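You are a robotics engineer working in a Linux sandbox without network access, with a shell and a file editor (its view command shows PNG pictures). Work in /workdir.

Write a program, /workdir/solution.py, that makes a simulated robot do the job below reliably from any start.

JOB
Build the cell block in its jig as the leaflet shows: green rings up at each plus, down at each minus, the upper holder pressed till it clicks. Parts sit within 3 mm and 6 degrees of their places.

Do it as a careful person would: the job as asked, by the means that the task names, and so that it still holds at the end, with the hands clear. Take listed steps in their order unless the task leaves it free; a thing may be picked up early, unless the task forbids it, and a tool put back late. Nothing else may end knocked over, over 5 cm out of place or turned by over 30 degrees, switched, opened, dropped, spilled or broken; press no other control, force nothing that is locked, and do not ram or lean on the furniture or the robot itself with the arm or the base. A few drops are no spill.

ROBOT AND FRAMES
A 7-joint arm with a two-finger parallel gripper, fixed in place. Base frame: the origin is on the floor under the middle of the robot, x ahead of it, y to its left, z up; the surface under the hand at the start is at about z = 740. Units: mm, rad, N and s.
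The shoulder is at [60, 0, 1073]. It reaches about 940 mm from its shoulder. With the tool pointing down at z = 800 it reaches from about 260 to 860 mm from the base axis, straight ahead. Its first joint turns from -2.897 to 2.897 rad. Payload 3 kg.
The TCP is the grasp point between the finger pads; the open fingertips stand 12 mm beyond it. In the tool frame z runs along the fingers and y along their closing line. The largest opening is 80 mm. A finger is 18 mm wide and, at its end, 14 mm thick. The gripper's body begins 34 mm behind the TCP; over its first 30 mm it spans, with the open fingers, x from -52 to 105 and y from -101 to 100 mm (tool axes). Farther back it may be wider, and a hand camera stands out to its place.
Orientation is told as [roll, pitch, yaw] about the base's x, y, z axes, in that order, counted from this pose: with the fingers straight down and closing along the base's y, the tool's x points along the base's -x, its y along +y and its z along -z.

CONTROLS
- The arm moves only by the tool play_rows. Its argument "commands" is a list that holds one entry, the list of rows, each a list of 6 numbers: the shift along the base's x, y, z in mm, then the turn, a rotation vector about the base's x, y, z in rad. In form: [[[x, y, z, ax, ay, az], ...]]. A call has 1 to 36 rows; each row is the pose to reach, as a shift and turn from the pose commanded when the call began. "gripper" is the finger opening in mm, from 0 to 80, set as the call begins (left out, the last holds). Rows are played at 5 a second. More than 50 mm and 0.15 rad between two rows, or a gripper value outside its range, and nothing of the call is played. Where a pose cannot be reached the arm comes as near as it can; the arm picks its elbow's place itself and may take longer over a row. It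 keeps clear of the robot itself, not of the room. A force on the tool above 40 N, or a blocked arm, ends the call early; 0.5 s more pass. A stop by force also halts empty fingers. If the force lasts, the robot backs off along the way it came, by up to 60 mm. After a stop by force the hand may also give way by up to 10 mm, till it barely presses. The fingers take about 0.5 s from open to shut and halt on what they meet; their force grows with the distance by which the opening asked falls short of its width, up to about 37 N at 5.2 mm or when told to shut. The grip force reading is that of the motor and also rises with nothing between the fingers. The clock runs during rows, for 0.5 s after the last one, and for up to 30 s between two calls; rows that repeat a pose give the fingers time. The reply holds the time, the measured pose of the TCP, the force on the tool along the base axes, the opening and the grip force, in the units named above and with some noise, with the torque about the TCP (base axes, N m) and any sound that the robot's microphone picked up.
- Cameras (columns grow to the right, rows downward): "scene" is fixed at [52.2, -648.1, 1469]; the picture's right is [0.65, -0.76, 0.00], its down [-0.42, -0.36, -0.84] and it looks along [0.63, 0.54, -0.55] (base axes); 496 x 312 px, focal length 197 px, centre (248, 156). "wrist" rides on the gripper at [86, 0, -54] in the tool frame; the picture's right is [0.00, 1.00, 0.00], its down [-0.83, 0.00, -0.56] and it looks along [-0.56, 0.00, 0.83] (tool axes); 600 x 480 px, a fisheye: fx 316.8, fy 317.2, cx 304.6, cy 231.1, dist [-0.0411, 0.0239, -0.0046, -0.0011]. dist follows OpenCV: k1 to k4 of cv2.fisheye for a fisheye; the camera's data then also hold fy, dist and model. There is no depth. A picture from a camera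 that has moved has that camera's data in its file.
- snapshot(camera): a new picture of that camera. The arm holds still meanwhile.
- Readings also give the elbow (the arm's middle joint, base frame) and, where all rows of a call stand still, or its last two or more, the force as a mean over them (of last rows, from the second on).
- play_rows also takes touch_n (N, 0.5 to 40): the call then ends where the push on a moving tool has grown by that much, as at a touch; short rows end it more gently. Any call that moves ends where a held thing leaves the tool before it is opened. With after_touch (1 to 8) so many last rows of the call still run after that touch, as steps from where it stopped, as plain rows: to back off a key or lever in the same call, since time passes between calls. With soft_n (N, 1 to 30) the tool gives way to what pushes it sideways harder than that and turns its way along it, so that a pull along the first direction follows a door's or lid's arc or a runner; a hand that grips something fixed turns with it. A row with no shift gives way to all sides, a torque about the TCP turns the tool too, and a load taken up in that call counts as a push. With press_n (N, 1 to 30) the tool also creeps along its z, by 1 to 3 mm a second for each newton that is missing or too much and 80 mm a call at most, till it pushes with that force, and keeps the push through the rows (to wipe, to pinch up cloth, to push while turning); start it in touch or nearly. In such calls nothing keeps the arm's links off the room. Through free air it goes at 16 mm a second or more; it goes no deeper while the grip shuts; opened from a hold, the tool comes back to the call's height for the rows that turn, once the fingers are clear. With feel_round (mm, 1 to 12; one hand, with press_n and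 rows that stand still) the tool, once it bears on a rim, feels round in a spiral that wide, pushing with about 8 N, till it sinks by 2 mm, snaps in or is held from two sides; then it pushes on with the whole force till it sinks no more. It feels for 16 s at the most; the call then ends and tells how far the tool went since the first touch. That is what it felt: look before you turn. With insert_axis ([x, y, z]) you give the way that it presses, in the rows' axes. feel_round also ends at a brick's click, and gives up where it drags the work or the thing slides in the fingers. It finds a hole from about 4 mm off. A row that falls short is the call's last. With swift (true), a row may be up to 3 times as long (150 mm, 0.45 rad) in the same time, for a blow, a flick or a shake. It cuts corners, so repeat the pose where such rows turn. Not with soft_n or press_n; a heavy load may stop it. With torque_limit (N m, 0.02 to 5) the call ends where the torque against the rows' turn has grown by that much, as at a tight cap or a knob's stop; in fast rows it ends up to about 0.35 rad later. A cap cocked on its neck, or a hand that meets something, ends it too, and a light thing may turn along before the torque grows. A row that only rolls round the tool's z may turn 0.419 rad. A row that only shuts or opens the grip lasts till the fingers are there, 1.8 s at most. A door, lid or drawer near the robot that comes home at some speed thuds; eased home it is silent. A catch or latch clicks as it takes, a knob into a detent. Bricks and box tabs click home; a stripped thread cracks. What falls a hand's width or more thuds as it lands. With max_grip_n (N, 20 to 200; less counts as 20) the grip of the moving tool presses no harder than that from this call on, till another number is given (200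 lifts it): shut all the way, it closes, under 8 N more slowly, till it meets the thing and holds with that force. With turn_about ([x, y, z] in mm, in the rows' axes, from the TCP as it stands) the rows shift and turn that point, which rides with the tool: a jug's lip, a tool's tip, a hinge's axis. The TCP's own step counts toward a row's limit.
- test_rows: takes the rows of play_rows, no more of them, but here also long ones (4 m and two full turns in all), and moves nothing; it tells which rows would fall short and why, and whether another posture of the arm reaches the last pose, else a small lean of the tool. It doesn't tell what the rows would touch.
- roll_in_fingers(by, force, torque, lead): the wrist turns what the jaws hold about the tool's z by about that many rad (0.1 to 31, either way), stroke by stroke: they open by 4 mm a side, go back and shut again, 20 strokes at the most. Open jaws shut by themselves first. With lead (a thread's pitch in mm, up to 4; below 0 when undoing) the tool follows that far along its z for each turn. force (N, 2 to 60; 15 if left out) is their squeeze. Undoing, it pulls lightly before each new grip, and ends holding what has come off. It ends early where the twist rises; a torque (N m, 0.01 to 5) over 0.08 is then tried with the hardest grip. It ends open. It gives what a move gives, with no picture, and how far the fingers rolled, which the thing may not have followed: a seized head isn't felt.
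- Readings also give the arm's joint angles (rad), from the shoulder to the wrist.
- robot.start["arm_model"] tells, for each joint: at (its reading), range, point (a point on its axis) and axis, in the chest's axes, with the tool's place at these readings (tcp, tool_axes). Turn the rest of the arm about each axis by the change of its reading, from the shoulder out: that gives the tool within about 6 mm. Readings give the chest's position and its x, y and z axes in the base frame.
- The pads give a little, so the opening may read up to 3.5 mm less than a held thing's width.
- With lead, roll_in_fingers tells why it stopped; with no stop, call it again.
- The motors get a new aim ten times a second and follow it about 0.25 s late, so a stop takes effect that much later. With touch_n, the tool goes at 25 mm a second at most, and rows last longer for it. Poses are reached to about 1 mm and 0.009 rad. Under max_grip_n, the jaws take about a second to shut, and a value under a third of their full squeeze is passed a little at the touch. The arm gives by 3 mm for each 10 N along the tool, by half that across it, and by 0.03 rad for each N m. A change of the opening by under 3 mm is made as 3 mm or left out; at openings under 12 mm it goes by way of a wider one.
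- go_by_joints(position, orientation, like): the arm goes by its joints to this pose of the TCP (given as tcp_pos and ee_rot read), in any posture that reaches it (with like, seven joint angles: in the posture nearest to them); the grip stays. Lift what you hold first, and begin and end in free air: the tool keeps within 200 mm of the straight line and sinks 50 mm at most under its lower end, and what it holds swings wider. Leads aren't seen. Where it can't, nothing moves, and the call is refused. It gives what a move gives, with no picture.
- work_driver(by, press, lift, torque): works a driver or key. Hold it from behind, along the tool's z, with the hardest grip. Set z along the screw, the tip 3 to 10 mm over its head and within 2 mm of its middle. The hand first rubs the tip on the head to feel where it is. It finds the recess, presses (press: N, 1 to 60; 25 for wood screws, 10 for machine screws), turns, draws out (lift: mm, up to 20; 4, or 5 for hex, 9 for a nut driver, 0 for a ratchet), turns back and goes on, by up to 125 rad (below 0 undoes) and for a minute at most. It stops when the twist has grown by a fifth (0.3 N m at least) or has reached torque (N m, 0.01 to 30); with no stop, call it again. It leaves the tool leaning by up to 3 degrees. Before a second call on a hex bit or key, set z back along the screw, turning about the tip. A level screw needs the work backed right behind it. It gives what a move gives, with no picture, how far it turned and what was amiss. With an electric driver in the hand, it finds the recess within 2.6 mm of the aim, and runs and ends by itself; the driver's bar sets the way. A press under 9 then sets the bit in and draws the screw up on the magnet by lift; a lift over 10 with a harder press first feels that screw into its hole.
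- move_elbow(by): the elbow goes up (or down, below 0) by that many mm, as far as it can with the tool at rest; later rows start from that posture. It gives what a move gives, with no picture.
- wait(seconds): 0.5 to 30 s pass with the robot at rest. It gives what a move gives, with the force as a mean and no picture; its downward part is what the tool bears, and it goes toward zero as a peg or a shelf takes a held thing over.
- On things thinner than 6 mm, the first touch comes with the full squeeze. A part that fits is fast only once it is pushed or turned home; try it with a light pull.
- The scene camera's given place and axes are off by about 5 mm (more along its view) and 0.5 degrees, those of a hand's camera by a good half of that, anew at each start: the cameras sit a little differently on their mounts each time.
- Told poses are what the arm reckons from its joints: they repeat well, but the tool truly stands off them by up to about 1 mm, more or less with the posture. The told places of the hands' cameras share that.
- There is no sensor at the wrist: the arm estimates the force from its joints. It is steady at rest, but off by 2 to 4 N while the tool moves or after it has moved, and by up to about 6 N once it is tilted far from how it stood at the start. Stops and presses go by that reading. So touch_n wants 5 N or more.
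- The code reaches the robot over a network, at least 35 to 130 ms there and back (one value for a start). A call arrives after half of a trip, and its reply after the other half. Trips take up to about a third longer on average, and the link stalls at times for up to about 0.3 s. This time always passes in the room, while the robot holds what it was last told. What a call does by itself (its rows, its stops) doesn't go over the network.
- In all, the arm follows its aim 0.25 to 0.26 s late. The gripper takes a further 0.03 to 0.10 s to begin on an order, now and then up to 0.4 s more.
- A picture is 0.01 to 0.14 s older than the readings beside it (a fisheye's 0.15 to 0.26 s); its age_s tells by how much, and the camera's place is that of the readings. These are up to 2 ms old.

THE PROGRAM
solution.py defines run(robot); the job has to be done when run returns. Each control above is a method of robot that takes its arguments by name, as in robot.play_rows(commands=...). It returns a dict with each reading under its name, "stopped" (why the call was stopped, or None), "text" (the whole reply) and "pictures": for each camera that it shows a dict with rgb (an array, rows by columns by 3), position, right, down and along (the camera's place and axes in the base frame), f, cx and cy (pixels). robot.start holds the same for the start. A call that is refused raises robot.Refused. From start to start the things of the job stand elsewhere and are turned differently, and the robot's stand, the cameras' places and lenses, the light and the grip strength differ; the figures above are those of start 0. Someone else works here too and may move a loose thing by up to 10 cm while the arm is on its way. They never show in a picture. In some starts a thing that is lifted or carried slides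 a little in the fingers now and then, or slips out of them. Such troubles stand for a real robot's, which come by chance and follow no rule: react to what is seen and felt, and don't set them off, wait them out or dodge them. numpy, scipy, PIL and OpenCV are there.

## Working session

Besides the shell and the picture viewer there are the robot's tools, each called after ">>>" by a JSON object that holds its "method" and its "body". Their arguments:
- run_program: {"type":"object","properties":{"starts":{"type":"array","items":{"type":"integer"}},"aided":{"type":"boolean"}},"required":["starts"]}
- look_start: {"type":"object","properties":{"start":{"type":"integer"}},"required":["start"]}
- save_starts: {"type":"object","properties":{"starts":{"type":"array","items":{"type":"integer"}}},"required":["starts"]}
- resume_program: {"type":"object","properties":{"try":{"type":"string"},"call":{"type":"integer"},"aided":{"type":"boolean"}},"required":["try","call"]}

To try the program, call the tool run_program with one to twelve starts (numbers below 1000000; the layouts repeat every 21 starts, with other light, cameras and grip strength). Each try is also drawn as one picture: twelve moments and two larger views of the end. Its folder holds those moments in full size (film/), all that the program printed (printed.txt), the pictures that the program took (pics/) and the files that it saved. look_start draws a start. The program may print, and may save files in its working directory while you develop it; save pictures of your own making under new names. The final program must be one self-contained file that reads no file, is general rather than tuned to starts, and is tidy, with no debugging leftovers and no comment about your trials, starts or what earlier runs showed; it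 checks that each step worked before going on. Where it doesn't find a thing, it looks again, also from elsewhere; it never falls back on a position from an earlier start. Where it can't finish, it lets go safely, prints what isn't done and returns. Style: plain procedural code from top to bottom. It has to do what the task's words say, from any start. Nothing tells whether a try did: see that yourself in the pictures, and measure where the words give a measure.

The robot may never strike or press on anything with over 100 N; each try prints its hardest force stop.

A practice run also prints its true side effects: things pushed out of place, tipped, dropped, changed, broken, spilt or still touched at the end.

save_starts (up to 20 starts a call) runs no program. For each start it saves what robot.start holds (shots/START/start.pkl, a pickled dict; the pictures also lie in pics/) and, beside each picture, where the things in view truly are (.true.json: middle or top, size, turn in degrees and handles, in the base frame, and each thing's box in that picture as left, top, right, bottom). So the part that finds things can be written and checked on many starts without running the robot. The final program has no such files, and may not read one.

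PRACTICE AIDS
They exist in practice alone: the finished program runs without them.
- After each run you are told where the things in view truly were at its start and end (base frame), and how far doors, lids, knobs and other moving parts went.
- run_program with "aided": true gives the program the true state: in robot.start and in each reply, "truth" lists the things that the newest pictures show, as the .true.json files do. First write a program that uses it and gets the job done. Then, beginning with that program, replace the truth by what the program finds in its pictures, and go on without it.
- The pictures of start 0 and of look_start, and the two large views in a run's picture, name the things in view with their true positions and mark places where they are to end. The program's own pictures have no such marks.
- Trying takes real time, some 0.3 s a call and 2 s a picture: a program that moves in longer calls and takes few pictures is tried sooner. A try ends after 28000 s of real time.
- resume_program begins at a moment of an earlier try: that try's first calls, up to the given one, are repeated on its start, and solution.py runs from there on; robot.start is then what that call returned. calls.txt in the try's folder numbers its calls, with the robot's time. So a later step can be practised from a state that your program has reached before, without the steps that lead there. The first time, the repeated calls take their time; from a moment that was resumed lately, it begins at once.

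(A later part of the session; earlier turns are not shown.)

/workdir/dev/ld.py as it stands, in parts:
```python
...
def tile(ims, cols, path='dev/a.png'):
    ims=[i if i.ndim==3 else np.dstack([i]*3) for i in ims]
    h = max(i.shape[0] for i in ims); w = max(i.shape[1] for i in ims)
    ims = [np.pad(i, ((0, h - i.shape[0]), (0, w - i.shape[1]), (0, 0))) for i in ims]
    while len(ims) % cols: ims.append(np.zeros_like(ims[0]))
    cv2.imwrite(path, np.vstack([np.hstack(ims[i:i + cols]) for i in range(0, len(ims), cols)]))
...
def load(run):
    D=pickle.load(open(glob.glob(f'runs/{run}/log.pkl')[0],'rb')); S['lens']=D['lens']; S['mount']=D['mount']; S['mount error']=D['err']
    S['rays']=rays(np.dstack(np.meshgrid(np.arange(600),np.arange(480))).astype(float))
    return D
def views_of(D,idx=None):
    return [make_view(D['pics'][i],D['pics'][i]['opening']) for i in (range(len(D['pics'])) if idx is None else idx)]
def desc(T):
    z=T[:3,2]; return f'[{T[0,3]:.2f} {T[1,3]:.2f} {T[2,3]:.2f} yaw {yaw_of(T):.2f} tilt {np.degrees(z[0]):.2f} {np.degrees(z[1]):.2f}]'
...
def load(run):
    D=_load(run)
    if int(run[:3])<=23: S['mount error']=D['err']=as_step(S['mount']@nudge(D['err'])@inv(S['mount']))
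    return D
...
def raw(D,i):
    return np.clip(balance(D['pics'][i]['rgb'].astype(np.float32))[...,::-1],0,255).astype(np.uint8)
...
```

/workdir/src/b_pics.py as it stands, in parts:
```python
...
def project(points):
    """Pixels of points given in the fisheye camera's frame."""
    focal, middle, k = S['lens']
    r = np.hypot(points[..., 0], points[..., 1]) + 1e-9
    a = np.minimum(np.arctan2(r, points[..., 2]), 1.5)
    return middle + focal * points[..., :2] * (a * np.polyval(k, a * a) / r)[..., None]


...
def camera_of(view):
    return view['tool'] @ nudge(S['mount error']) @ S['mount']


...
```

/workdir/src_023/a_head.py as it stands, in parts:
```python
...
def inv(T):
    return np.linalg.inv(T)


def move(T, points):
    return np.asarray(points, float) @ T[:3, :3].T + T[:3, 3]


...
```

```bash
cd /workdir && cat src/h_hand.py
```

```text
# ---------------------------------------------------------------- picking and placing

# For each kind, heights over its seat: where it hovers for a last look, and where it may first touch.
HOVER = {'lower holder': 30, 'cell': 85, 'board': 90, 'upper holder': 35, 'plate': 30}
ENTRY = {'lower holder': 8, 'cell': 13.5, 'board': 70.5, 'upper holder': 10, 'plate': 3}


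def locate(item, views):
    """Measure a thing where it is expected."""
    T, share = refit_loose(item, views)
    debug('locate', item['kind'], T[:3, 3] - item['pose'][:3, 3], round(share, 2))
    if share < 0.4:
        raise Trouble(f"the {item['kind']} is not where it was")
    item['pose'] = T


def locate_from_above(item, views):
    """Edge-on the board looks like the mat, so from above it is followed by its stand."""
    seen = S['stand'] if item['kind'] == 'board' and end_up(item) else item
    offset = inv(seen['pose']) @ item['pose']
    locate(seen, views)
    item['pose'] = seen['pose'] @ offset


def pick(item, hold):
    """Take a last look at a thing, come straight down on it and grip it."""
    T = tool_on(item, hold)
    yaw, *lean = angles_of(T)
    over = within_reach(facing(T[:3, 3], yaw, 150, 8, lean))
    points = obstacles(T[:3, 3])
    while over[2, 3] < CRUISE and any(clearance(U, hold['opening'], points) < 10
                                      for U in leg(over, raised(T, over[2, 3] - T[2, 3]), 15) + [over]):
        over = raised(over, 15)
    views = [look_from(over, gripper=float(hold['opening']))]
    locate_from_above(item, views)
    T = tool_on(item, hold)
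    glide(raised(T, over[2, 3] - T[2, 3]), raised(T, 45), pace=20)
    views.append(look())
    locate_from_above(item, views[1:])
    locate_from_above(item, views)
    T = tool_on(item, hold)
    glide(raised(T, 25), touch_n=12)
    settle(raised(T, 25), 0.4)
    if item['kind'] == 'board' and not end_up(item):
        push_down(raised(T, -4), 6)
        S['aim'] = S['tool']
    else:
        glide(T, pace=5, touch_n=12)
    close_on(item, hold)


def close_on(item, hold):
    """Shut the fingers. They centre and square the thing, so only errors along their faces remain."""
    error = as_step(inv(tool_on(item, hold)) @ S['tool'])
    grip = inv(nudge(error * (1, 0, 1, 0, 1, 0))) @ hold['grip']
    width = fingers(0)
    debug('pick', item['kind'], error, 'width', width, S['reading']['gripper_force'])
    if not -4 < width - hold['width'] < 2:
        raise Trouble(f"the fingers missed the {item['kind']}")
    S['held'], item['hold'], item['pose'] = item, dict(hold, grip=grip, skew=np.eye(3)), S['tool'] @ grip


def lift():
    glide(raised(S['aim'], 25), pace=8)


def over_the_block(item, view):
    """The board's lit edge is as pale as the mat; over the jig, though, any green will do for it."""
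    if item['kind'] != 'board':
        return view
    return dict(view, label=np.where(view['label'] == MAT, PCB, view['label']))


def board_overhang(board, view, height):
    """How much farther toward the camera than expected the held board's green runs, at this height on it."""
    grip, x = board['hold']['grip'], np.arange(40, 105, 0.25)
    lines = [[(np.sign(grip[0, 0]) * u, v, height) for u in x] for v in np.arange(-4.5, 4.6, 0.5)]
    pixels = project(move(inv(camera_of(view)) @ view['tool'] @ grip, lines)).astype(np.float32)
    r, g, b = cv2.split(cv2.remap(view['rgb'], pixels, None, cv2.INTER_LINEAR))
    green = ((g - np.maximum(r, b)) / (g + 20)).max(0) > 0.12
    return x[np.cumsum(green - 0.7).argmax()] - 76.9


def measure_board(board, view):
    """Edge-on, the held board shows just how it stands sideways and where it ends; tells whether it hangs true."""
    grip = board['hold']['grip']
    board['pose'] = view['tool'] @ grip
    T, share = fit(board, [over_the_block(board, view)], [0, 1, 0, 0.25, 0, 0.25], nearby(board), (5, 3, 2), inv(grip))
    board['hold']['grip'] = inv(view['tool']) @ T
    overhang = board_overhang(board, view, 0)
    debug('board', as_step(board['hold']['grip'] @ inv(grip)), round(share, 2), 'overhang', overhang)
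    board['hold']['grip'] = pose((np.clip(overhang, -8, 8), 0, 0)) @ board['hold']['grip']
    return abs(overhang) < 2.5


def measure_grip(item, view):
    """Find how the held thing sits in the fingers: as it was gripped, unless it has clearly slid or swung."""
    item['pose'] = view['tool'] @ item['hold']['grip']
    pivot, others, view = inv(item['hold']['grip']), nearby(item), over_the_block(item, view)
    trials = [(0, 0, [0.2, 1, 0.3, 0.6, 0.2, 0.6], 0.0), (0, 0, [0.4, 1, 2, 0.6, 5, 0.6], 0.06)]
    trials += [(slide, swing, [0.4, 1, 3, 0.6, 5, 0.6], 0.12)
               for slide, swing in [(4 * k, 0) for k in range(5)] + [(0, a) for a in (-16, -8, 8, 16)]]
    fits = []
    for slide, swing, spread, penalty in trials:
        start = raised(view['tool'] @ pose(rotation=turn('y', swing)) @ item['hold']['grip'], -slide)
        T, share = fit(thing(item['kind'], start), [view], spread, others, (10, 6, 3, 2) if penalty else (5, 3, 2), pivot)
        fits.append((share - penalty, T))
    share, T = max(fits, key=lambda result: result[0])
    debug('grip', as_step(inv(view['tool']) @ T @ pivot), [round(float(f[0]), 2) for f in fits])
    if share < 0.3:
        raise Trouble(f"the {item['kind']} is not in the fingers as it should be")
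    item['pose'], item['hold']['grip'] = T, inv(view['tool']) @ T


def measure_base(base, view):
    """Where the view shows the thing that is built on. Its place is noted; its height is known and stays."""
    cells = known('cell', placed=True) if base['kind'] == 'lower holder' else []
    # The upper holder hides all but one end of the block and the jig, which does not tell how they are turned.
    hidden = S['held'] is not None and S['held']['kind'] == 'upper holder'
    T, share = refit(base, [view], 1.0, 0.5, (4, 3, 2), cells + [S['jig']] * hidden, may_turn=not hidden)
    debug('base', as_step(inv(base['pose']) @ T), round(share, 2))
    if share < 0.3:
        raise Trouble(f"the {base['kind']} is not where it was")
    if not hidden:
        change = levelled(T, base['pose'][2, 3]) @ inv(base['pose'])
        for member in [base] + cells:
            member['pose'] = change @ member['pose']
    return T


def push_down(goal, force, pace=2):
    """Go down toward a pose until the push reaches this force; returns the height that is left."""
    follow(leg(S['aim'], goal, pace) + [goal] * 2, touch_n=force)
    return S['tool'][2, 3] - goal[2, 3]


def thread_board(board, goal):
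    """Enter the board between the posts: one corner first, that corner against its post, then the other."""
    grip = board['hold']['grip']
    side, seat = np.sign(grip[0, 0]), raised(goal, -board['hold']['drop']) @ grip
    glide(*(seat @ pose((side * shift, 0, height))
            @ turned(np.eye(4), turn('y', side * tilt), np.array([side * 77, 0, 0])) @ inv(grip)
            for shift, height, tilt in ((-2, 73.5, 3), (-2, 65.5, 3), (1.2, 65.5, 3), (1.2, 65.5, 1.5), (1.2, 65, 0),
                                        (0, 64, 0))), pace=1.5)


def ease_on(goal):
    """Push the upper holder onto the cells, going along wherever its lead-ins steer it; tells whether it is on."""
    for _ in range(4):
        left = push_down(raised(goal, -2), 14) - 2
        debug('down', as_step(inv(goal) @ S['tool']), S['reading']['contact_force'])
        if not 5.5 < left < 8.2:
            break
        goal = pose((S['tool'] - goal)[:3, 3] * (1.2, 1.2, 0)) @ goal
        glide(raised(goal, left + 1.5))
    return left < 7


def lower(item, goal):
    """Lower a held thing into its seat; tells whether it is in."""
    kind = item['kind']
    if kind == 'upper holder':
        return ease_on(goal)
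    if kind == 'board':
        thread_board(item, goal)
        debug('threaded', as_step(inv(goal) @ S['tool']), S['reading']['contact_force'])
    left = push_down(raised(goal, -1), 9) - 1
    debug('down', as_step(inv(goal) @ S['tool']), S['reading']['contact_force'])
    if kind == 'board':
        overhang = board_overhang(item, look(), 54)
        debug('overhang', overhang)
        return left < 4 and abs(overhang) < 4
    # A cell that is held by its very end would swing in the fingers if it felt round for the socket.
    if item['hold']['drop']:
        return left < 1.2
    slack = min(4, ENTRY[kind] / 2)
    if left > slack:
        follow([S['aim']] * 4, press_n=9, feel_round=3, insert_axis=[0, 0, -1])
        S['aim'] = S['tool']
        debug('felt', as_step(inv(goal) @ S['tool']), [l for l in S['reading']['text'].split('\n') if 'touch' in l])
    return S['tool'][2, 3] < goal[2, 3] + slack


def let_go():
    """Open the fingers a little and draw them off."""
    item, S['held'] = S['held'], None
    fingers(max(item.pop('hold')['width'] + 6, 12))
    lift()


def hover_over(item, base, seats):
    """Carry the held thing over the one of its seats (poses on the thing `base`) that suits the hand best."""
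    _, seat = best_seat(item['hold'], [base['pose'] @ seat for seat in seats], obstacles(base['pose'][:3, 3], item))
    travel(raised(seat, HOVER[item['kind']]) @ inv(item['hold']['grip']))
    return inv(base['pose']) @ seat


def insert(item, base, seats):
    """Line the held thing up with its seat by sight, and lower it in; where it catches, try a little to the side."""
    kind, seat = item['kind'], hover_over(item, base, seats)
    for aside in ((0, 0), (0, 0), (0.9, 0), (-0.9, 0), (0, 0.9), (0, -0.9), (0.7, 0.7), (-0.7, -0.7)):
        view = look()
        if kind != 'board':
            measure_grip(item, view)
        elif not measure_board(item, view):
            regrip_board(item)
            seat = hover_over(item, base, seats)
            continue
        T = measure_base(base, view) @ pose((*aside, 0)) @ seat @ inv(item['hold']['grip'])
        glide(raised(T, HOVER[kind]), pace=12)
        if not follow(leg(S['aim'], raised(T, ENTRY[kind] + 3), 5), touch_n=12):
            settle(raised(T, ENTRY[kind] + 3))
            debug('settled', as_step(inv(raised(T, ENTRY[kind] + 3)) @ S['tool']), S['reading']['contact_force'])
            if lower(item, raised(T, item['hold']['drop'])):
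                item['pose'] = base['pose'] @ seat
                return
        glide(raised(S['aim'], T[2, 3] + HOVER[kind] - S['aim'][2, 3]), pace=8)
    raise Trouble(f'the {kind} would not go in')


def land(item, seats, force=8):
    """Carry the held thing to one of these poses on the mat, and lower it till it bears."""
    hold = item['hold']
    cost, seat = best_seat(dict(hold, drop=0), seats, obstacles(seats[0][:3, 3], item))
    if cost == np.inf:
        raise Trouble(f"there is no way to put the {item['kind']} down")
    travel(raised(seat, 40) @ inv(hold['grip']))
    if item['kind'] != 'board':
        measure_grip(item, look())
    T = seat @ inv(hold['grip'])
    glide(raised(T, 40), pace=12, touch_n=12)
    if not follow(leg(S['aim'], raised(T, 15), 5), touch_n=12):
        settle(raised(T, 15), 0.4)
    push_down(raised(T, -force / 4), force, 1.5)
    debug('landed', as_step(inv(T) @ S['tool']), S['reading']['contact_force'])
    item['pose'] = seat


def across_the_block():
    """The poses in which the board lies flat on the cells and juts out over an end of the block."""
    block = known('lower holder', placed=True)[0]['pose']
    return [block @ flat(0, 0, 0, yaw) @ flat(37, 0, 75.5, 90) @ pose(rotation=turn('x', 90)) for yaw in (0, 180)]


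def take_by_its_faces(board):
    """Lay the board, pinched by its edges, across the block; then scoop it up from the side by its upper edge."""
    land(board, across_the_block())
    let_go()
    glide(raised(S['aim'], 50))
    locate(board, [look()])
    board['pose'] = board['pose'] @ pose(rotation=turn('x', -25))
    hold = min((grasp(thing('board', np.eye(4)), (0, 0, 58), yaw, 0, 1.6) for yaw in (0, 180)),
               key=lambda hold: abs(angles_of(tool_on(board, hold))[0] - 45))
    T = tool_on(board, hold)
    travel(T @ pose((0, 0, -45)), gripper=70.0)
    settle(S['aim'], 0.5)
    glide(T, pace=5, touch_n=12)
    for opening in (55, 40, 25, 12):
        fingers(opening)
    close_on(board, hold)
    lift()


def regrip_board(board):
    """Stand the held board on the mat, which squares it, and take it anew: from straight above, by its middle."""
    land(board, on_the_mat(board, 1), 12)
    hold = max(grasps(board), key=lambda hold: tool_on(board, hold)[:3, 1] @ S['aim'][:3, 1])
    fingers(12)
    S['held'] = None
    glide(tool_on(board, hold), pace=8)
    settle(tool_on(board, hold), 0.4)
    close_on(board, hold)
    lift()


def on_the_mat(item, sign):
    """The poses in which a thing can be left at a free spot; `sign` tells which end is up, or is 0 to lay it down."""
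    standing, lying = (35, 10.5) if item['kind'] == 'cell' else (0, 3)
    roll = 0 if sign else np.degrees(np.arctan2(*item['pose'][2, :2]))
    rest = pose((0, 0, standing if sign else lying), turn('XZ', [90 - 90 * sign, roll]))
    x, y, z = free_spot(item)
    return [flat(x, y, z, yaw) @ rest for yaw in range(0, 360, 15)]


def cells_in_the_way(item, seats):
    """The loose cells that have to go before the hand can get at a thing."""
    cells = [cell for cell in known('cell', placed=False) if cell is not item]
    cells.sort(key=lambda cell: np.linalg.norm(cell['pose'][:3, 3] - item['pose'][:3, 3]))
    for count in range(5):
        hold = choose_grasp(item, seats, grasps(item, roughly=True), cells[:count])
        if hold is not None:
            return [cell for cell in cells[:count]
                    if clearance(tool_on(item, hold), hold['opening'], move(cell['pose'], cloud('cell'))) < 2]
    raise Trouble(f"the {item['kind']} is out of reach")


def move_aside(item, seats):
    hold = choose_grasp(item, seats, grasps(item, roughly=True))
    if hold is None:
        raise Trouble(f"the {item['kind']} is out of reach")
    debug('nearer', item['kind'], item['pose'][:3, 3], angles_of(tool_on(item, hold)), as_step(pose(rotation=hold['skew']))[3:], seats[0][:3, 3])
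    pick(item, hold)
    lift()
    land(item, seats)
    let_go()


def make_room(item, sign):
    for cell in cells_in_the_way(item, on_the_mat(item, sign)):
        move_aside(cell, on_the_mat(cell, end_up(cell)))


def bring_nearer(item, sign):
    """Move a thing that is too far off, hemmed in or lying to where it can be gripped properly."""
    if end_up(item) == 0 and choose_grasp(item, on_the_mat(item, sign), grasps(item, roughly=True)) is None:
        make_room(item, 0)
        # The hand can stand a cell up best when the end that has to go up points away from the robot.
        move_aside(item, [T for T in on_the_mat(item, 0) if sign * T[:2, 2] @ unit(T[:2, 3] - SHOULDER[:2]) > 0.3])
    make_room(item, sign)
    move_aside(item, on_the_mat(item, sign))
```

```bash
cd /workdir && cat src/i_job.py; cat dev/main.py dev/mk.py dev/ld.py dev/drop.py dev/ed.py
```

```text
# ---------------------------------------------------------------- the job

def leaflet_steps(signs):
    """What is built in, in order: a name, the kind of part, what it goes on, its poses there, and a cell's sign."""
    steps = [('lower holder', 'lower holder', 'jig', [flat(0, 0, 1.8, yaw) for yaw in (0, 180)], 1)]
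    for sign, mark in ((1, 'plus'), (-1, 'minus')):
        steps += [(f'{mark} cell in the {row} row, column {column + 1}', 'cell', 'lower holder',
                   [flat(COLUMNS[column], v, 36.9, yaw) @ pose(rotation=turn('x', 90 - 90 * sign))
                    for yaw in range(0, 360, 15)], sign)
                  for row, v in (('far', 17.5), ('near', -17.5)) for column in range(6) if signs[column] == sign]
    steps += [('board', 'board', 'lower holder', [flat(0, 0, 2, yaw) for yaw in (0, 180)], 1),
              ('upper holder', 'upper holder', 'lower holder', [flat(0, 0, 62.6, yaw) for yaw in (0, 180)], 1)]
    return steps + [(f'nickel plate {k + 1}', 'plate', 'upper holder', [flat(u, 0, 11.7, yaw) for yaw in (0, 180)], 1)
                    for k, u in enumerate(POCKETS)]


def inspect_board(board):
    """Look at one face of the board from two sides, and measure its upper edge and its stand."""
    middle = move(board['pose'], (0, 0, 25))
    yaw = bearing(middle) + wrap(yaw_of(board['pose']) + 90 - bearing(middle), 180)
    views = [look_from(within_reach(facing(middle, yaw + side, 230, 35))) for side in (-30, 30)]
    locate(board, views)
    S['stand']['pose'], _ = max((refit(thing('stand', board['pose'] @ pose((u, 0, -7.5))), views, reaches=(12, 6, 3, 2))
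                                 for u in (0, -15, 15, -30, 30)), key=lambda result: result[1])
    T, _ = fit(board, views, [2, 2, 0.3, 1.5, 0, 1], nearby(board), (5, 3, 2))
    debug('inspect', as_step(inv(board['pose']) @ T), as_step(inv(T) @ S['stand']['pose']))
    board['pose'] = levelled(T @ pose((0, 0, 60)), TABLE + 7.5)


def choose_part(kind, seats, sign):
    """A loose part for these seats and the grasp for it. The farthest part that will do goes first."""
    parts = sorted(known(kind, placed=False), key=lambda item: -radius(item['pose'][:3, 3]))
    upright = [item for item in parts if end_up(item) == sign]
    lying = [item for item in parts if end_up(item) == 0]
    if not upright + lying:
        raise Trouble(f'no {kind} was found')
    for item in upright:
        if kind == 'board':
            inspect_board(item)
        hold = choose_grasp(item, seats, grasps(item))
        if hold is not None:
            return item, hold
    item = (lying + upright)[-1]
    if kind == 'board':
        return item, choose_grasp(item, on_the_mat(item, 1) if upright else across_the_block(), grasps(item, True))
    bring_nearer(item, sign)
    return None, None


def clicked():
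    return bool(S['heard'] & {'snap', 'click'})


def press_home(holder):
    """Press on the upper holder with the shut fingers, keeping it in the middle of the block, till it clicks.

    If it does not, its pose is left as it was seen, so that it can be taken off again.
    """
    glide(raised(S['aim'], 25))
    seen, share = refit(thing(holder['kind'], raised(holder['pose'], 4)), [look()], 2.0, 3.0)
    debug('resting', seen[:3, 3] - holder['pose'][:3, 3], round(share, 2))
    if share < 0.4:
        raise Trouble('the upper holder does not sit on the cells')
    if seen[2, 3] > holder['pose'][2, 3] + 8.5:
        holder['pose'] = seen
        return
    middle = tool_pose(move(holder['pose'], (0, 0, 23.7)), angles_of(S['aim'])[0])
    T = pose((seen - holder['pose'])[:3, 3] * (1, 1, 0)) @ middle
    fingers(0)
    glide(raised(T, 10), pace=8, touch_n=12)
    settle(raised(T, 10), 0.4)
    rest = S['reading']['contact_force'][2]
    for height in range(3, -14, -2):
        stopped = follow([raised(T, height)] * 3)
        push = S['reading']['contact_force'][2] - rest
        debug('press', height, (S['tool'] - middle)[:3, 3], S['reading']['contact_force'])
        if stopped or clicked() or push > 30:
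            break
        if push > 3:
            T = pose((middle - S['tool'])[:3, 3] * (0.7, 0.7, 0)) @ T
    for pace in (2, 5):
        if not clicked():
            glide(raised(T, 10))
            push_down(raised(T, -20), 38, pace)
            debug('hard press', (S['tool'] - middle)[:3, 3], S['reading']['contact_force'])
    glide(raised(middle, 15), pace=8)
    if not clicked():
        holder['pose'] = seen


def sits(item, views):
    """Whether the views show a thing where it belongs. If so, it counts as built in."""
    T, share = refit(item, [over_the_block(item, view) for view in views], rise=2.0)
    off = T[:3, 3] - item['pose'][:3, 3]
    debug('placed', off, as_step(inv(item['pose']) @ T)[3:], round(share, 2))
    if share > 0.4 and np.linalg.norm(off[:2]) < 3 and abs(off[2]) < 4:
        item['placed'] = True
        if item['kind'].endswith('holder'):
            yaw = yaw_of(S['jig']['pose'])
            item['pose'] = flat(*T[:2, 3], item['pose'][2, 3], yaw + wrap(yaw_of(T) - yaw, 180))
    return 'placed' in item


def confirm(item):
    """Check by sight, if need be from several sides, that a thing sits where it was put."""
    glide(raised(S['aim'], 25))
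    views, middle = [look()], item['pose'][:3, 3]
    for yaw in (60, -30):
        if sits(item, views):
            return
        views.append(look_from(facing(middle, bearing(middle) + yaw, 220, 20)))
    if not sits(item, views):
        raise Trouble(f"the {item['kind']} does not sit in its place")


def inspect_block(holder):
    """Look straight down on the block, and measure where its cells stand."""
    middle = move(holder['pose'], (0, 0, 72))
    yaw = bearing(middle) + 30 + wrap(yaw_of(holder['pose']) - bearing(middle) - 30, 180)
    view = look_from(facing(middle, yaw, 170, 25), gripper=80.0)
    measure_base(holder, view)
    S['jig']['pose'], _ = refit(S['jig'], [view], 1.0, 0.3, (5, 3, 2), may_turn=False)


def build_in(kind, base_kind, seats, sign):
    base = known(base_kind, placed=True)[0]
    if kind == 'upper holder':
        inspect_block(base)
    for _ in range(2):
        item, hold = choose_part(kind, [base['pose'] @ seat for seat in seats], sign)
        if hold is not None:
            break
    else:
        raise Trouble(f'the {kind} cannot be gripped')
    debug('PART', kind, item['pose'][:3, 3], angles_of(tool_on(item, hold)), inv(hold['grip'])[:3, 3])
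    for _ in range(3):
        pick(item, hold)
        lift()
        if kind == 'board' and not end_up(item):
            take_by_its_faces(item)
        if kind == 'board' and not hold['drop']:
            regrip_board(item)
        S['heard'] = set()
        insert(item, base, seats)
        let_go()
        if kind == 'upper holder' and not clicked():
            press_home(item)
        if kind != 'upper holder' or clicked():
            return confirm(item)
        print('The upper holder has not clicked; it is taken off and set on again.')
    raise Trouble('the upper holder does not click')


def clear_hand():
    """After a step went wrong: put down what is still held, and raise the hand."""
    item = S['held']
    if item is not None and S['reading']['opening'] > item['hold']['width'] - 4:
        try:
            glide(above(S['aim']), pace=12)
            item['pose'] = S['aim'] @ item['hold']['grip']
            land(item, on_the_mat(item, end_up(item)))
        except Trouble:
            if S['held'] is not None:
                push_down(raised(S['aim'], TABLE - S['aim'][2, 3]), 8, 5)
    S['held'] = None
    fingers(min(80, max(S['reading']['opening'] + 8, 14)))
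    follow(leg(S['aim'], above(S['aim']), 12))
    follow(leg(S['aim'], tool_pose(polar(560, bearing(S['aim'][:3, 3]), 980), angles_of(S['aim'])[0]), 25))


def prepare(robot):
    """Find the jig, calibrate on it and survey the bench; returns the steps to do."""
    S.update(robot=robot, held=None, heard=set(), surveys=-1)
    note(robot.start)
    S['aim'] = S['tool']
    learn_camera(robot.start['pictures']['wrist'], S['tool'])
    jig = S['jig'] = find_jig(make_view(robot.start['pictures']['wrist'], robot.start['opening']))
    steps = leaflet_steps(read_marks(jig, calibrate(jig)))
    jig['placed'], S['things'] = True, [jig]
    take_stock()
    return steps


def look_in_seat(kind, base_kind, seats, sign):
    """Look for a missing part in its seat, and tell whether it sits there. If it rests higher, it counts as loose."""
    item = thing(kind, known(base_kind, placed=True)[0]['pose'] @ seats[0])
    middle = item['pose'][:3, 3]
    views = [look_from(facing(middle, bearing(middle) + yaw, 220, 20), gripper=80.0) for yaw in (60, -30)]
    if kind != 'upper holder' and sits(item, views):
        S['things'].append(item)
        return True
    T, share = max((refit(thing(kind, raised(item['pose'], height)), views, rise=3.0, may_tilt=True)
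                    for height in (3, 8, 13)), key=lambda result: result[1])
    debug('in seat', as_step(inv(item['pose']) @ T), share)
    if share > 0.5:
        S['things'].append(thing(kind, T))
    return False


def do_step(name, kind, *where):
    """Do one step; after a mishap, take stock anew and try again."""
    for _ in range(8):
        try:
            debug('STEP', name)
            return build_in(kind, *where)
        except Trouble as trouble:
            print(f'{name}: {trouble}')
        clear_hand()
        take_stock()
        if len(known(kind)) < PARTS[kind] and look_in_seat(kind, *where):
            return
        debug(checkpoint('stock'))
    raise Trouble(f'gave up on the {name}')


def run(robot):
    steps = [('whole block',)]
    try:
        steps = prepare(robot)
        while steps:
            debug(checkpoint(steps=steps))
            do_step(*steps[0])
            steps.pop(0)
        print('The cell block is built.')
    except (Trouble, robot.Refused) as trouble:
        print(f'Stopped: {trouble}. Not done:', '; '.join(step[0] for step in steps))
    try:
        clear_hand()
    except (Trouble, robot.Refused) as trouble:
        print(f'The hand could not be cleared: {trouble}')
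_run, _prepare = run, prepare
def prepare(robot):
    if RESUME:
        restore(robot); S.setdefault('heard',set()); return S['steps']
    return _prepare(Proxy(robot))
def run(robot):
    import sys, io
    out=sys.stdout; log=open('full.txt','w')
    class Tee:
        def write(s,t):
            log.write(t); log.flush()
        def flush(s): pass
    sys.stdout=Tee()
    try: _run(robot); debug('END', S['reading']['t'])
    finally:
        sys.stdout=out; dump()
        lines=open('full.txt').read().split('\n')
        print('\n'.join(l[:150] for l in lines if l and not l.startswith(('[','chest','stopped in')))[-500:])
import sys,glob,base64,zlib
"""mk.py main.py [run call]"""
s=''.join(open(f).read() for f in sorted(glob.glob('/workdir/src/*.py')))+open('/workdir/dev/hook.py').read()
if len(sys.argv)>2:
    d=open(glob.glob(f'/workdir/runs/{sys.argv[2]}/state_{sys.argv[3]}.pkl')[0],'rb').read()
    s+=f'RESUME=({sys.argv[3]},{base64.b64encode(d)!r})\n'
    s+=f'OLD={int(sys.argv[2][:3])<=23}\n'
open('/workdir/solution.py','w').write(s+open(sys.argv[1]).read())
import glob, pickle, sys, os
os.chdir('/workdir')
for f in sorted(glob.glob('/workdir/src/*.py')): exec(compile(open(f).read(), f, 'exec'), globals())
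PAL={MAT:(60,110,60),PURPLE:(200,0,200),BLUE:(255,80,0),ORANGE:(0,140,255),YELLOW:(0,255,255),RED:(0,0,255),BLACK:(0,0,0),GREY:(200,200,200),PCB:(0,255,0),RING:(200,255,150),HIDDEN:(90,60,60)}
def paint(l):
    o=np.zeros(l.shape+(3,),np.uint8)
    for k,c in PAL.items(): o[l==k]=c
    return o
def tile(ims, cols, path='dev/a.png'):
    ims=[i if i.ndim==3 else np.dstack([i]*3) for i in ims]
    h = max(i.shape[0] for i in ims); w = max(i.shape[1] for i in ims)
    ims = [np.pad(i, ((0, h - i.shape[0]), (0, w - i.shape[1]), (0, 0))) for i in ims]
    while len(ims) % cols: ims.append(np.zeros_like(ims[0]))
    cv2.imwrite(path, np.vstack([np.hstack(ims[i:i + cols]) for i in range(0, len(ims), cols)]))
import time, json
def startpic(s):
    d=pickle.load(open(f'shots/{s}/start.pkl','rb'))
    return d
def toolof(r): return pose(r['tcp_pos'], Rotation.from_euler('xyz', r['ee_rot']).as_matrix() @ FINGERS_DOWN)
def begin(s):
    d=startpic(s); learn_camera(d['pictures']['wrist'], toolof(d)); return d
TRUTH=pickle.load(open('dev/truth.pkl','rb'))
def overlay(view,items,others=(),sc=3,pad=15,g=.8,reach=2,crop=None):
    O=[outline(view,it,list(items)+list(others)) for it in items]
    uv=np.vstack([o[1] for o in O])
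    if not len(uv): return np.zeros((5,5,3),np.uint8)
    x0,y0=np.maximum(uv.min(0)-pad,0).astype(int); x1,y1=np.minimum(uv.max(0)+pad,[600,480]).astype(int)
    if crop: x0,y0,x1,y1=crop
    im=(255*np.clip(view['rgb'][y0:y1,x0:x1,::-1]/255.,0,1)**g).astype(np.uint8)
    im=cv2.resize(im,None,fx=sc,fy=sc,interpolation=cv2.INTER_CUBIC)
    for P,px,n,c in O:
        if not len(P): continue
        out,ok=find_edges(view,px,n,c,reach)
        for (u,v),o,k in zip(px,out,ok):
            cv2.circle(im,(int(((u-x0+.5)*sc-.5)*16),int(((v-y0+.5)*sc-.5)*16)),16,(0,0,255) if k and abs(o)<.6 else (0,255,255) if k else (255,255,0),-1,cv2.LINE_AA,4)
    return im
np.set_printoptions(precision=2,suppress=True,linewidth=170)
def survey_of(s,run='008'):
    begin(s); L,T=pickle.load(open(f'runs/{run}_start{s}/views.pkl','rb'))
    return [make_view(p,p.get('opening',80)) for t,p in L],T
def load(run):
    D=pickle.load(open(glob.glob(f'runs/{run}/log.pkl')[0],'rb')); S['lens']=D['lens']; S['mount']=D['mount']; S['mount error']=D['err']
    S['rays']=rays(np.dstack(np.meshgrid(np.arange(600),np.arange(480))).astype(float))
    return D
def views_of(D,idx=None):
    return [make_view(D['pics'][i],D['pics'][i]['opening']) for i in (range(len(D['pics'])) if idx is None else idx)]
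def desc(T):
    z=T[:3,2]; return f'[{T[0,3]:.2f} {T[1,3]:.2f} {T[2,3]:.2f} yaw {yaw_of(T):.2f} tilt {np.degrees(z[0]):.2f} {np.degrees(z[1]):.2f}]'
def debug(*a): print(*a)
_load=load
def load(run):
    D=_load(run)
    if int(run[:3])<=23: S['mount error']=D['err']=as_step(S['mount']@nudge(D['err'])@inv(S['mount']))
    return D
def recal(D,spread=(0.1,0.05,0.1,.7,.7,.7)):
    V=views_of(D,range(1,6)); j=[t for t in D['things'] if t['kind']=='jig'][0]
    S['mount error']=np.r_[camera_shift(V),0,0,0]
    return fit(thing('jig',flat(*j['pose'][:2,3],748.2,yaw_of(j['pose']))),V,[8,8,.2,.15,.15,3],reaches=(8,5,3,2,2),mount_spread=np.array(spread))
def raw(D,i):
    return np.clip(balance(D['pics'][i]['rgb'].astype(np.float32))[...,::-1],0,255).astype(np.uint8)
def closeup(D,idx,point,half=90,sc=2,n=1):
    V=views_of(D,idx); out=[]
    for v in best_views(V,np.array(point,float),n):
        u,w=project(move(inv(camera_of(v)),point)).astype(int); im=np.pad(np.clip(v['rgb'][...,::-1],0,255).astype(np.uint8),((half,half),(half,half),(0,0)))
        out.append(cv2.resize(im[w:w+2*half,u:u+2*half],None,fx=sc,fy=sc,interpolation=cv2.INTER_CUBIC))
    return out
def last(D,n=11): return range(len(D['pics'])-n,len(D['pics']))
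# dev only: lets go of things on purpose, to practise the recovery
_follow, _lift = follow, lift
DROP={'armed':False,'n':0,'kinds':set(),'rng':None}
def lift():
    it=S['held']
    if it is not None:
        if DROP['rng'] is None: DROP['rng']=np.random.default_rng(int(abs(S['mount error'][0])*1e6)+SEED)
        p=P_CELL if it['kind']=='cell' else 0.0 if it['kind'] in DROP['kinds'] else P_PLATE if it['kind']=='plate' else P_OTHER
        DROP['armed']=DROP['rng'].random()<p
    _lift()
def follow(path, **o):
    if DROP['armed'] and S['held'] is not None and len(path)>11:
        DROP['armed']=False; it=S['held']; DROP['kinds'].add(it['kind'])
        k=int(DROP['rng'].integers(3,9)) if DROP['rng'].random()<0.8 else 1
        _follow(path[:k],**o); debug('FORCED DROP',it['kind'],S['tool'][:3,3])
        S['held']=None; _follow(path[k:k+4],gripper=float(min(80,max(it['hold']['width']+8,14))))
        raise Trouble(f"the {it['kind']} was dropped on purpose")
    return _follow(path, **o)
def sub(p, a, b, count=1):
    p='/workdir/src/'+p; s=open(p).read(); assert a in s, (p,a); open(p,'w').write(s.replace(a,b,count))
def cut(p, a, b, new=''):
    p='/workdir/src/'+p; s=open(p).read(); i=s.index(a); j=s.index(b,i) if b else len(s); open(p,'w').write(s[:i]+new+s[j:])
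A,B,C,Dd,Ee,F,G,H,I='a_head.py b_pics.py c_models.py d_fit.py e_arm.py f_find.py g_plan.py h_hand.py i_job.py'.split()
```

```bash
cd /workdir && cat dev/hook.py; ls runs | tail -30; ls runs/026_start27 | head -30; grep -v '^chest' runs/026_start27/full.txt | tail -70 | cut -c1-220
```

```text
# ---- development hooks
import pickle, time, base64, zlib
LOG=[]; TR={}; CALLS=[0]; RESUME=None; OLD=False
_make_view=make_view
def make_view(picture, opening):
    v=_make_view(picture, opening); q=dict(picture); q['opening']=opening; q['call']=CALLS[0]
    q['things']=pickle.loads(pickle.dumps(S.get('things',[]))); q.pop('truth',None); LOG.append(q); v['n']=len(LOG)-1
    return v
def debug(*a):
    if a[0] is not None: print(f'[{CALLS[0]} p{len(LOG)-1}]',*a)
class Proxy:
    def __init__(s,r): s.r=r
    def __getattr__(s,k):
        f=getattr(s.r,k)
        if k not in ('play_rows','snapshot','wait','go_by_joints','move_elbow','test_rows'): return f
        def g(**kw):
            r=f(**kw); CALLS[0]+=1
            for t in r.get('truth',[]): TR[(t['name'],tuple(t['centre']))]=t
            S['truth']=r.get('truth',S.get('truth'))
            snd={q:r[q] for q in r if 'sound' in q or 'heard' in q}
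            if (r.get('stopped') and 'as much as was asked' not in r['stopped']) or any(snd.values()) or 'click' in r['text'] or 'thud' in r['text']: debug('>>',str(r['stopped'])[:60],snd,r['tcp_pos'])
            return r
        return g
def dump(**more):
    pickle.dump(dict(pics=LOG,truth=list(TR.values()),mount=S['mount'],lens=S['lens'],err=S['mount error'],things=S.get('things'),**more),open('log.pkl','wb'))
def checkpoint(tag='',steps=None):
    if steps is not None: S['steps']=steps
    open(f'state_{CALLS[0]}.pkl','wb').write(zlib.compress(pickle.dumps({k:v for k,v in S.items() if k not in('robot','rays','clouds','survey')}|{'survey':[dict(v,rgb=None) for v in S['survey']]}))); debug('CHECKPOINT',tag)
def restore(robot):
    S.update(pickle.loads(zlib.decompress(base64.b64decode(RESUME[1])))); CALLS[0]=RESUME[0]
    if OLD: S['mount error']=as_step(S['mount']@nudge(S['mount error'])@inv(S['mount']))
    S['robot']=Proxy(robot); S['rays']=rays(np.dstack(np.meshgrid(np.arange(600),np.arange(480))).astype(float))
np.set_printoptions(precision=2,suppress=True,linewidth=170)
def desc(T):
    z=T[:3,2]; return f'[{T[0,3]:.2f} {T[1,3]:.2f} {T[2,3]:.2f} yaw {yaw_of(T):.2f} tilt {np.degrees(z[0]):.2f} {np.degrees(z[1]):.2f}]'
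020_start2
020_start6
021_start1
022_start2
023_start10
023_start11
023_start12
023_start13
023_start14
023_start18
023_start3
023_start4
023_start5
023_start7
023_start8
023_start9
024_start0
025_start5
026_start21
026_start22
026_start23
026_start24
026_start25
026_start27
026_start28
026_start29
026_start36
026_start37
026_start38
026_start40
calls.txt
film
film.png
full.txt
log.pkl
pics
printed.txt
solution.py
state_119.pkl
state_141.pkl
state_163.pkl
state_185.pkl
state_204.pkl
state_225.pkl
state_248.pkl
state_270.pkl
state_28.pkl
state_293.pkl
state_311.pkl
state_342.pkl
state_391.pkl
state_437.pkl
state_458.pkl
state_479.pkl
state_500.pkl
state_521.pkl
state_542.pkl
state_58.pkl
state_80.pkl
state_98.pkl
[293 p69] CHECKPOINT 
[293 p69] STEP minus cell in the near row, column 4
[293 p69] PART cell [ 726.23 -192.75  781.8 ] [15.  0. -0.] [  0.   -0.  -38.5]
[295 p70] locate cell [ 0.19 -0.8   0.39] 0.69
[297 p71] locate cell [-0.68 -0.03 -0.32] 0.86
[297 p71] locate cell [ 0.82  0.18 -0.88] 0.78
[300 p71] pick cell [-0.05 -0.02  0.3  -0.11 -0.    0.27] width 20.0 32.3
[303 p72] grip [ 0.14  0.23  2.76  0.1  -0.61 -0.06] [0.69, 0.78, 0.72, 0.7, 0.74, 0.2, 0.21, 0.32, 0.26, 0.69, 0.15]
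[303 p72] base [ 0.17  0.05  0.96  0.    0.   -0.07] 0.8
[306 p72] settled [ 0.01 -0.12  0.28  0.1  -0.1  -0.14] [-0.7, -0.8, 0.2]
[307 p72] down [ 0.17  0.78  0.88 -0.02 -0.1  -0.14] [-2.1, -0.3, -0.7]
[311 p73] placed [-0.17 -0.19  0.56] [-0. -0.  0.] 0.92
[311 p73] CHECKPOINT 
[311 p73] STEP minus cell in the near row, column 6
[311 p73] PART cell [ 674.37 -269.35  781.1 ] [0. 0. 0.] [ -0.    0.  -38.5]
[313 p74] locate cell [-0.07 -0.24  0.66] 0.7
[315 p75] locate cell [-0.35  0.04 -0.19] 0.76
[315 p75] locate cell [ 0.45 -0.01 -0.46] 0.73
[318 p75] pick cell [ 0.2  -0.64  0.41 -0.29 -0.11 -0.11] width 20.0 31.7
[320 p75] FORCED DROP cell [ 674.2 -269.6  919.4]
[321 p75] >> None {'heard': 'thud'} [657.4, -155.6, 919.7]
minus cell in the near row, column 6: the cell was dropped on purpose
[342 p84] CHECKPOINT stock
[342 p84] STEP minus cell in the near row, column 6
[342 p84] nearer cell [ 683.79 -371.08  751.02] [-61.64   0.     0.  ] [0. 0. 0.] [490.38 358.29 750.5 ]
[344 p85] locate cell [-0.14 -0.99 -1.47] 0.91
[346 p86] propped cell [683.63 -371.25 751.15 yaw -172.60 tilt -27.15 50.45] 0.5254237288135594 0.7592592592592593
[346 p86] locate cell [-0.01  0.82  1.6 ] 0.76
[346 p86] locate cell [ 0.19 -0.57 -0.88] 0.64
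[349 p86] pick cell [-0.26 -0.4  -0.43 -0.1  -0.07 -0.19] width 20.0 32.0
[353 p87] grip [-0.37 -0.06 -0.46 -0.03 -0.11  0.37] [0.64, 0.63, 0.57, 0.52, 0.47, -0.12, -0.12, -0.02, 0.56, 0.47, 0.03]
[360 p87] landed [-1.21  0.11 -0.13  0.2   0.13 -0.32] [-2.0, -0.8, 5.0]
[362 p87] nearer cell [490.38 358.29 750.5 ] [ 75.   -35.74   9.58] [0. 0. 0.] [490.38 358.29 775.  ]
[364 p88] locate cell [ 1.75  0.36 -1.15] 0.77
[366 p89] locate cell [ 0.2   1.32 -0.13] 0.9
[366 p89] locate cell [ 0.05 -0.19  1.12] 0.74
[369 p89] pick cell [-0.76  0.32 -0.36  0.23  0.01 -0.16] width 20.0 32.3
[370 p89] >> stopped in row 5: the held thing left the tool; the commande {} [499.8, 389.2, 782.3]
minus cell in the near row, column 6: the cell slipped out of the fingers
[391 p98] CHECKPOINT stock
[391 p98] STEP minus cell in the near row, column 6
[391 p98] nearer cell [487.64 369.28 751.5 ] [220.76  24.16 -28.02] [ -0.   0. -30.] [490.38 358.29 775.  ]
[394 p99] locate cell [ 0.11  0.91 -2.43] 0.58
[396 p100] propped cell [487.44 369.32 749.85 yaw 165.55 tilt 18.45 54.24] 0.6025641025641025 0.7894736842105263
[396 p100] locate cell [-0.32 -0.87  0.78] 0.79
[396 p100] locate cell [0.06 0.19 0.19] 0.51
[403 p100] pick cell [ 0.26 -0.22 -0.75 -0.1  -0.1  -0.09] width 20.0 31.8
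[407 p101] grip [ 1.44  0.17  1.   -0.68  0.39  0.83] [0.48, 0.42, 0.36, 0.36, 0.08, 0.11, 0.14, 0.18, 0.36, 0.36, 0.36]
[412 p101] landed [ 1.41 -0.28  0.78 -0.06 -0.21 -0.19] [-1.3, 0.0, 0.0]
[414 p101] PART cell [490.38 358.29 775.  ] [75. -0.  0.] [  0.    0.  -38.5]
[416 p102] locate cell [ 1.08 -0.72  0.06] 0.23
minus cell in the near row, column 6: the cell is not where it was
[437 p111] CHECKPOINT stock
[437 p111] STEP minus cell in the near row, column 6
minus cell in the near row, column 6: no cell was found
[458 p120] CHECKPOINT stock
[458 p120] STEP minus cell in the near row, column 6
minus cell in the near row, column 6: no cell was found
[479 p129] CHECKPOINT stock
[479 p129] STEP minus cell in the near row, column 6
minus cell in the near row, column 6: no cell was found
[500 p138] CHECKPOINT stock
[500 p138] STEP minus cell in the near row, column 6
minus cell in the near row, column 6: no cell was found
[521 p147] CHECKPOINT stock
[521 p147] STEP minus cell in the near row, column 6
minus cell in the near row, column 6: no cell was found
[542 p156] CHECKPOINT stock
Stopped: gave up on the minus cell in the near row, column 6. Not done: minus cell in the near row, column 6; board; upper holder; nickel plate 1; nickel plate 2; nickel plate 3
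[545 p156] END 1069.7
```

View /workdir/start0/pics/000_wrist.png

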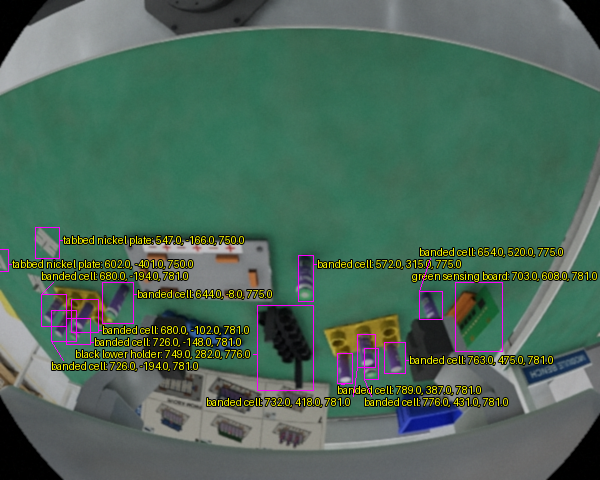

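```bash
cd /workdir && cat > dev/t40.py <<'E'
exec(open('dev/ld.py').read())
D=load('026_start27')
ims=[]
for i in (85,86,87,88,89,99,100,101,102):
    V=views_of(D,[i])[0]
    cells=[t for t in D['pics'][i]['things'] if t['kind']=='cell' and 'placed' not in t]
    print(i,[ (desc(c['pose'])) for c in cells])
    im=raw(D,i)
    if i not in(87,101):
        for c in cells:
            p=project(move(inv(camera_of(V)),move(c['pose'],(0,0,35)))).astype(int); cv2.circle(im,tuple(int(x) for x in p),4,(0,0,255),1)
    ims.append(cv2.resize(im[60:400,130:480],None,fx=1.4,fy=1.4))
tile(ims,3)
E
python dev/t40.py
```

```text
85 ['[683.79 -371.08 751.02 yaw 118.36 tilt -27.21 50.42]']
86 ['[683.64 -372.07 749.56 yaw 118.33 tilt -27.19 50.43]']
87 ['[683.48 -372.00 750.28 yaw -173.32 tilt -27.35 50.34]']
88 ['[490.38 358.29 750.50 yaw -60.00 tilt -14.83 -55.34]']
89 ['[492.13 358.65 749.35 yaw -59.64 tilt -14.48 -55.44]']
99 ['[487.64 369.28 751.50 yaw 70.76 tilt 18.88 54.10]']
100 ['[487.75 370.19 749.07 yaw 71.29 tilt 18.38 54.27]']
101 ['[500.31 361.15 749.66 yaw 136.04 tilt 42.91 37.97]']
102 ['[490.38 358.29 775.00 yaw 75.00 tilt 0.00 -0.00]']
```

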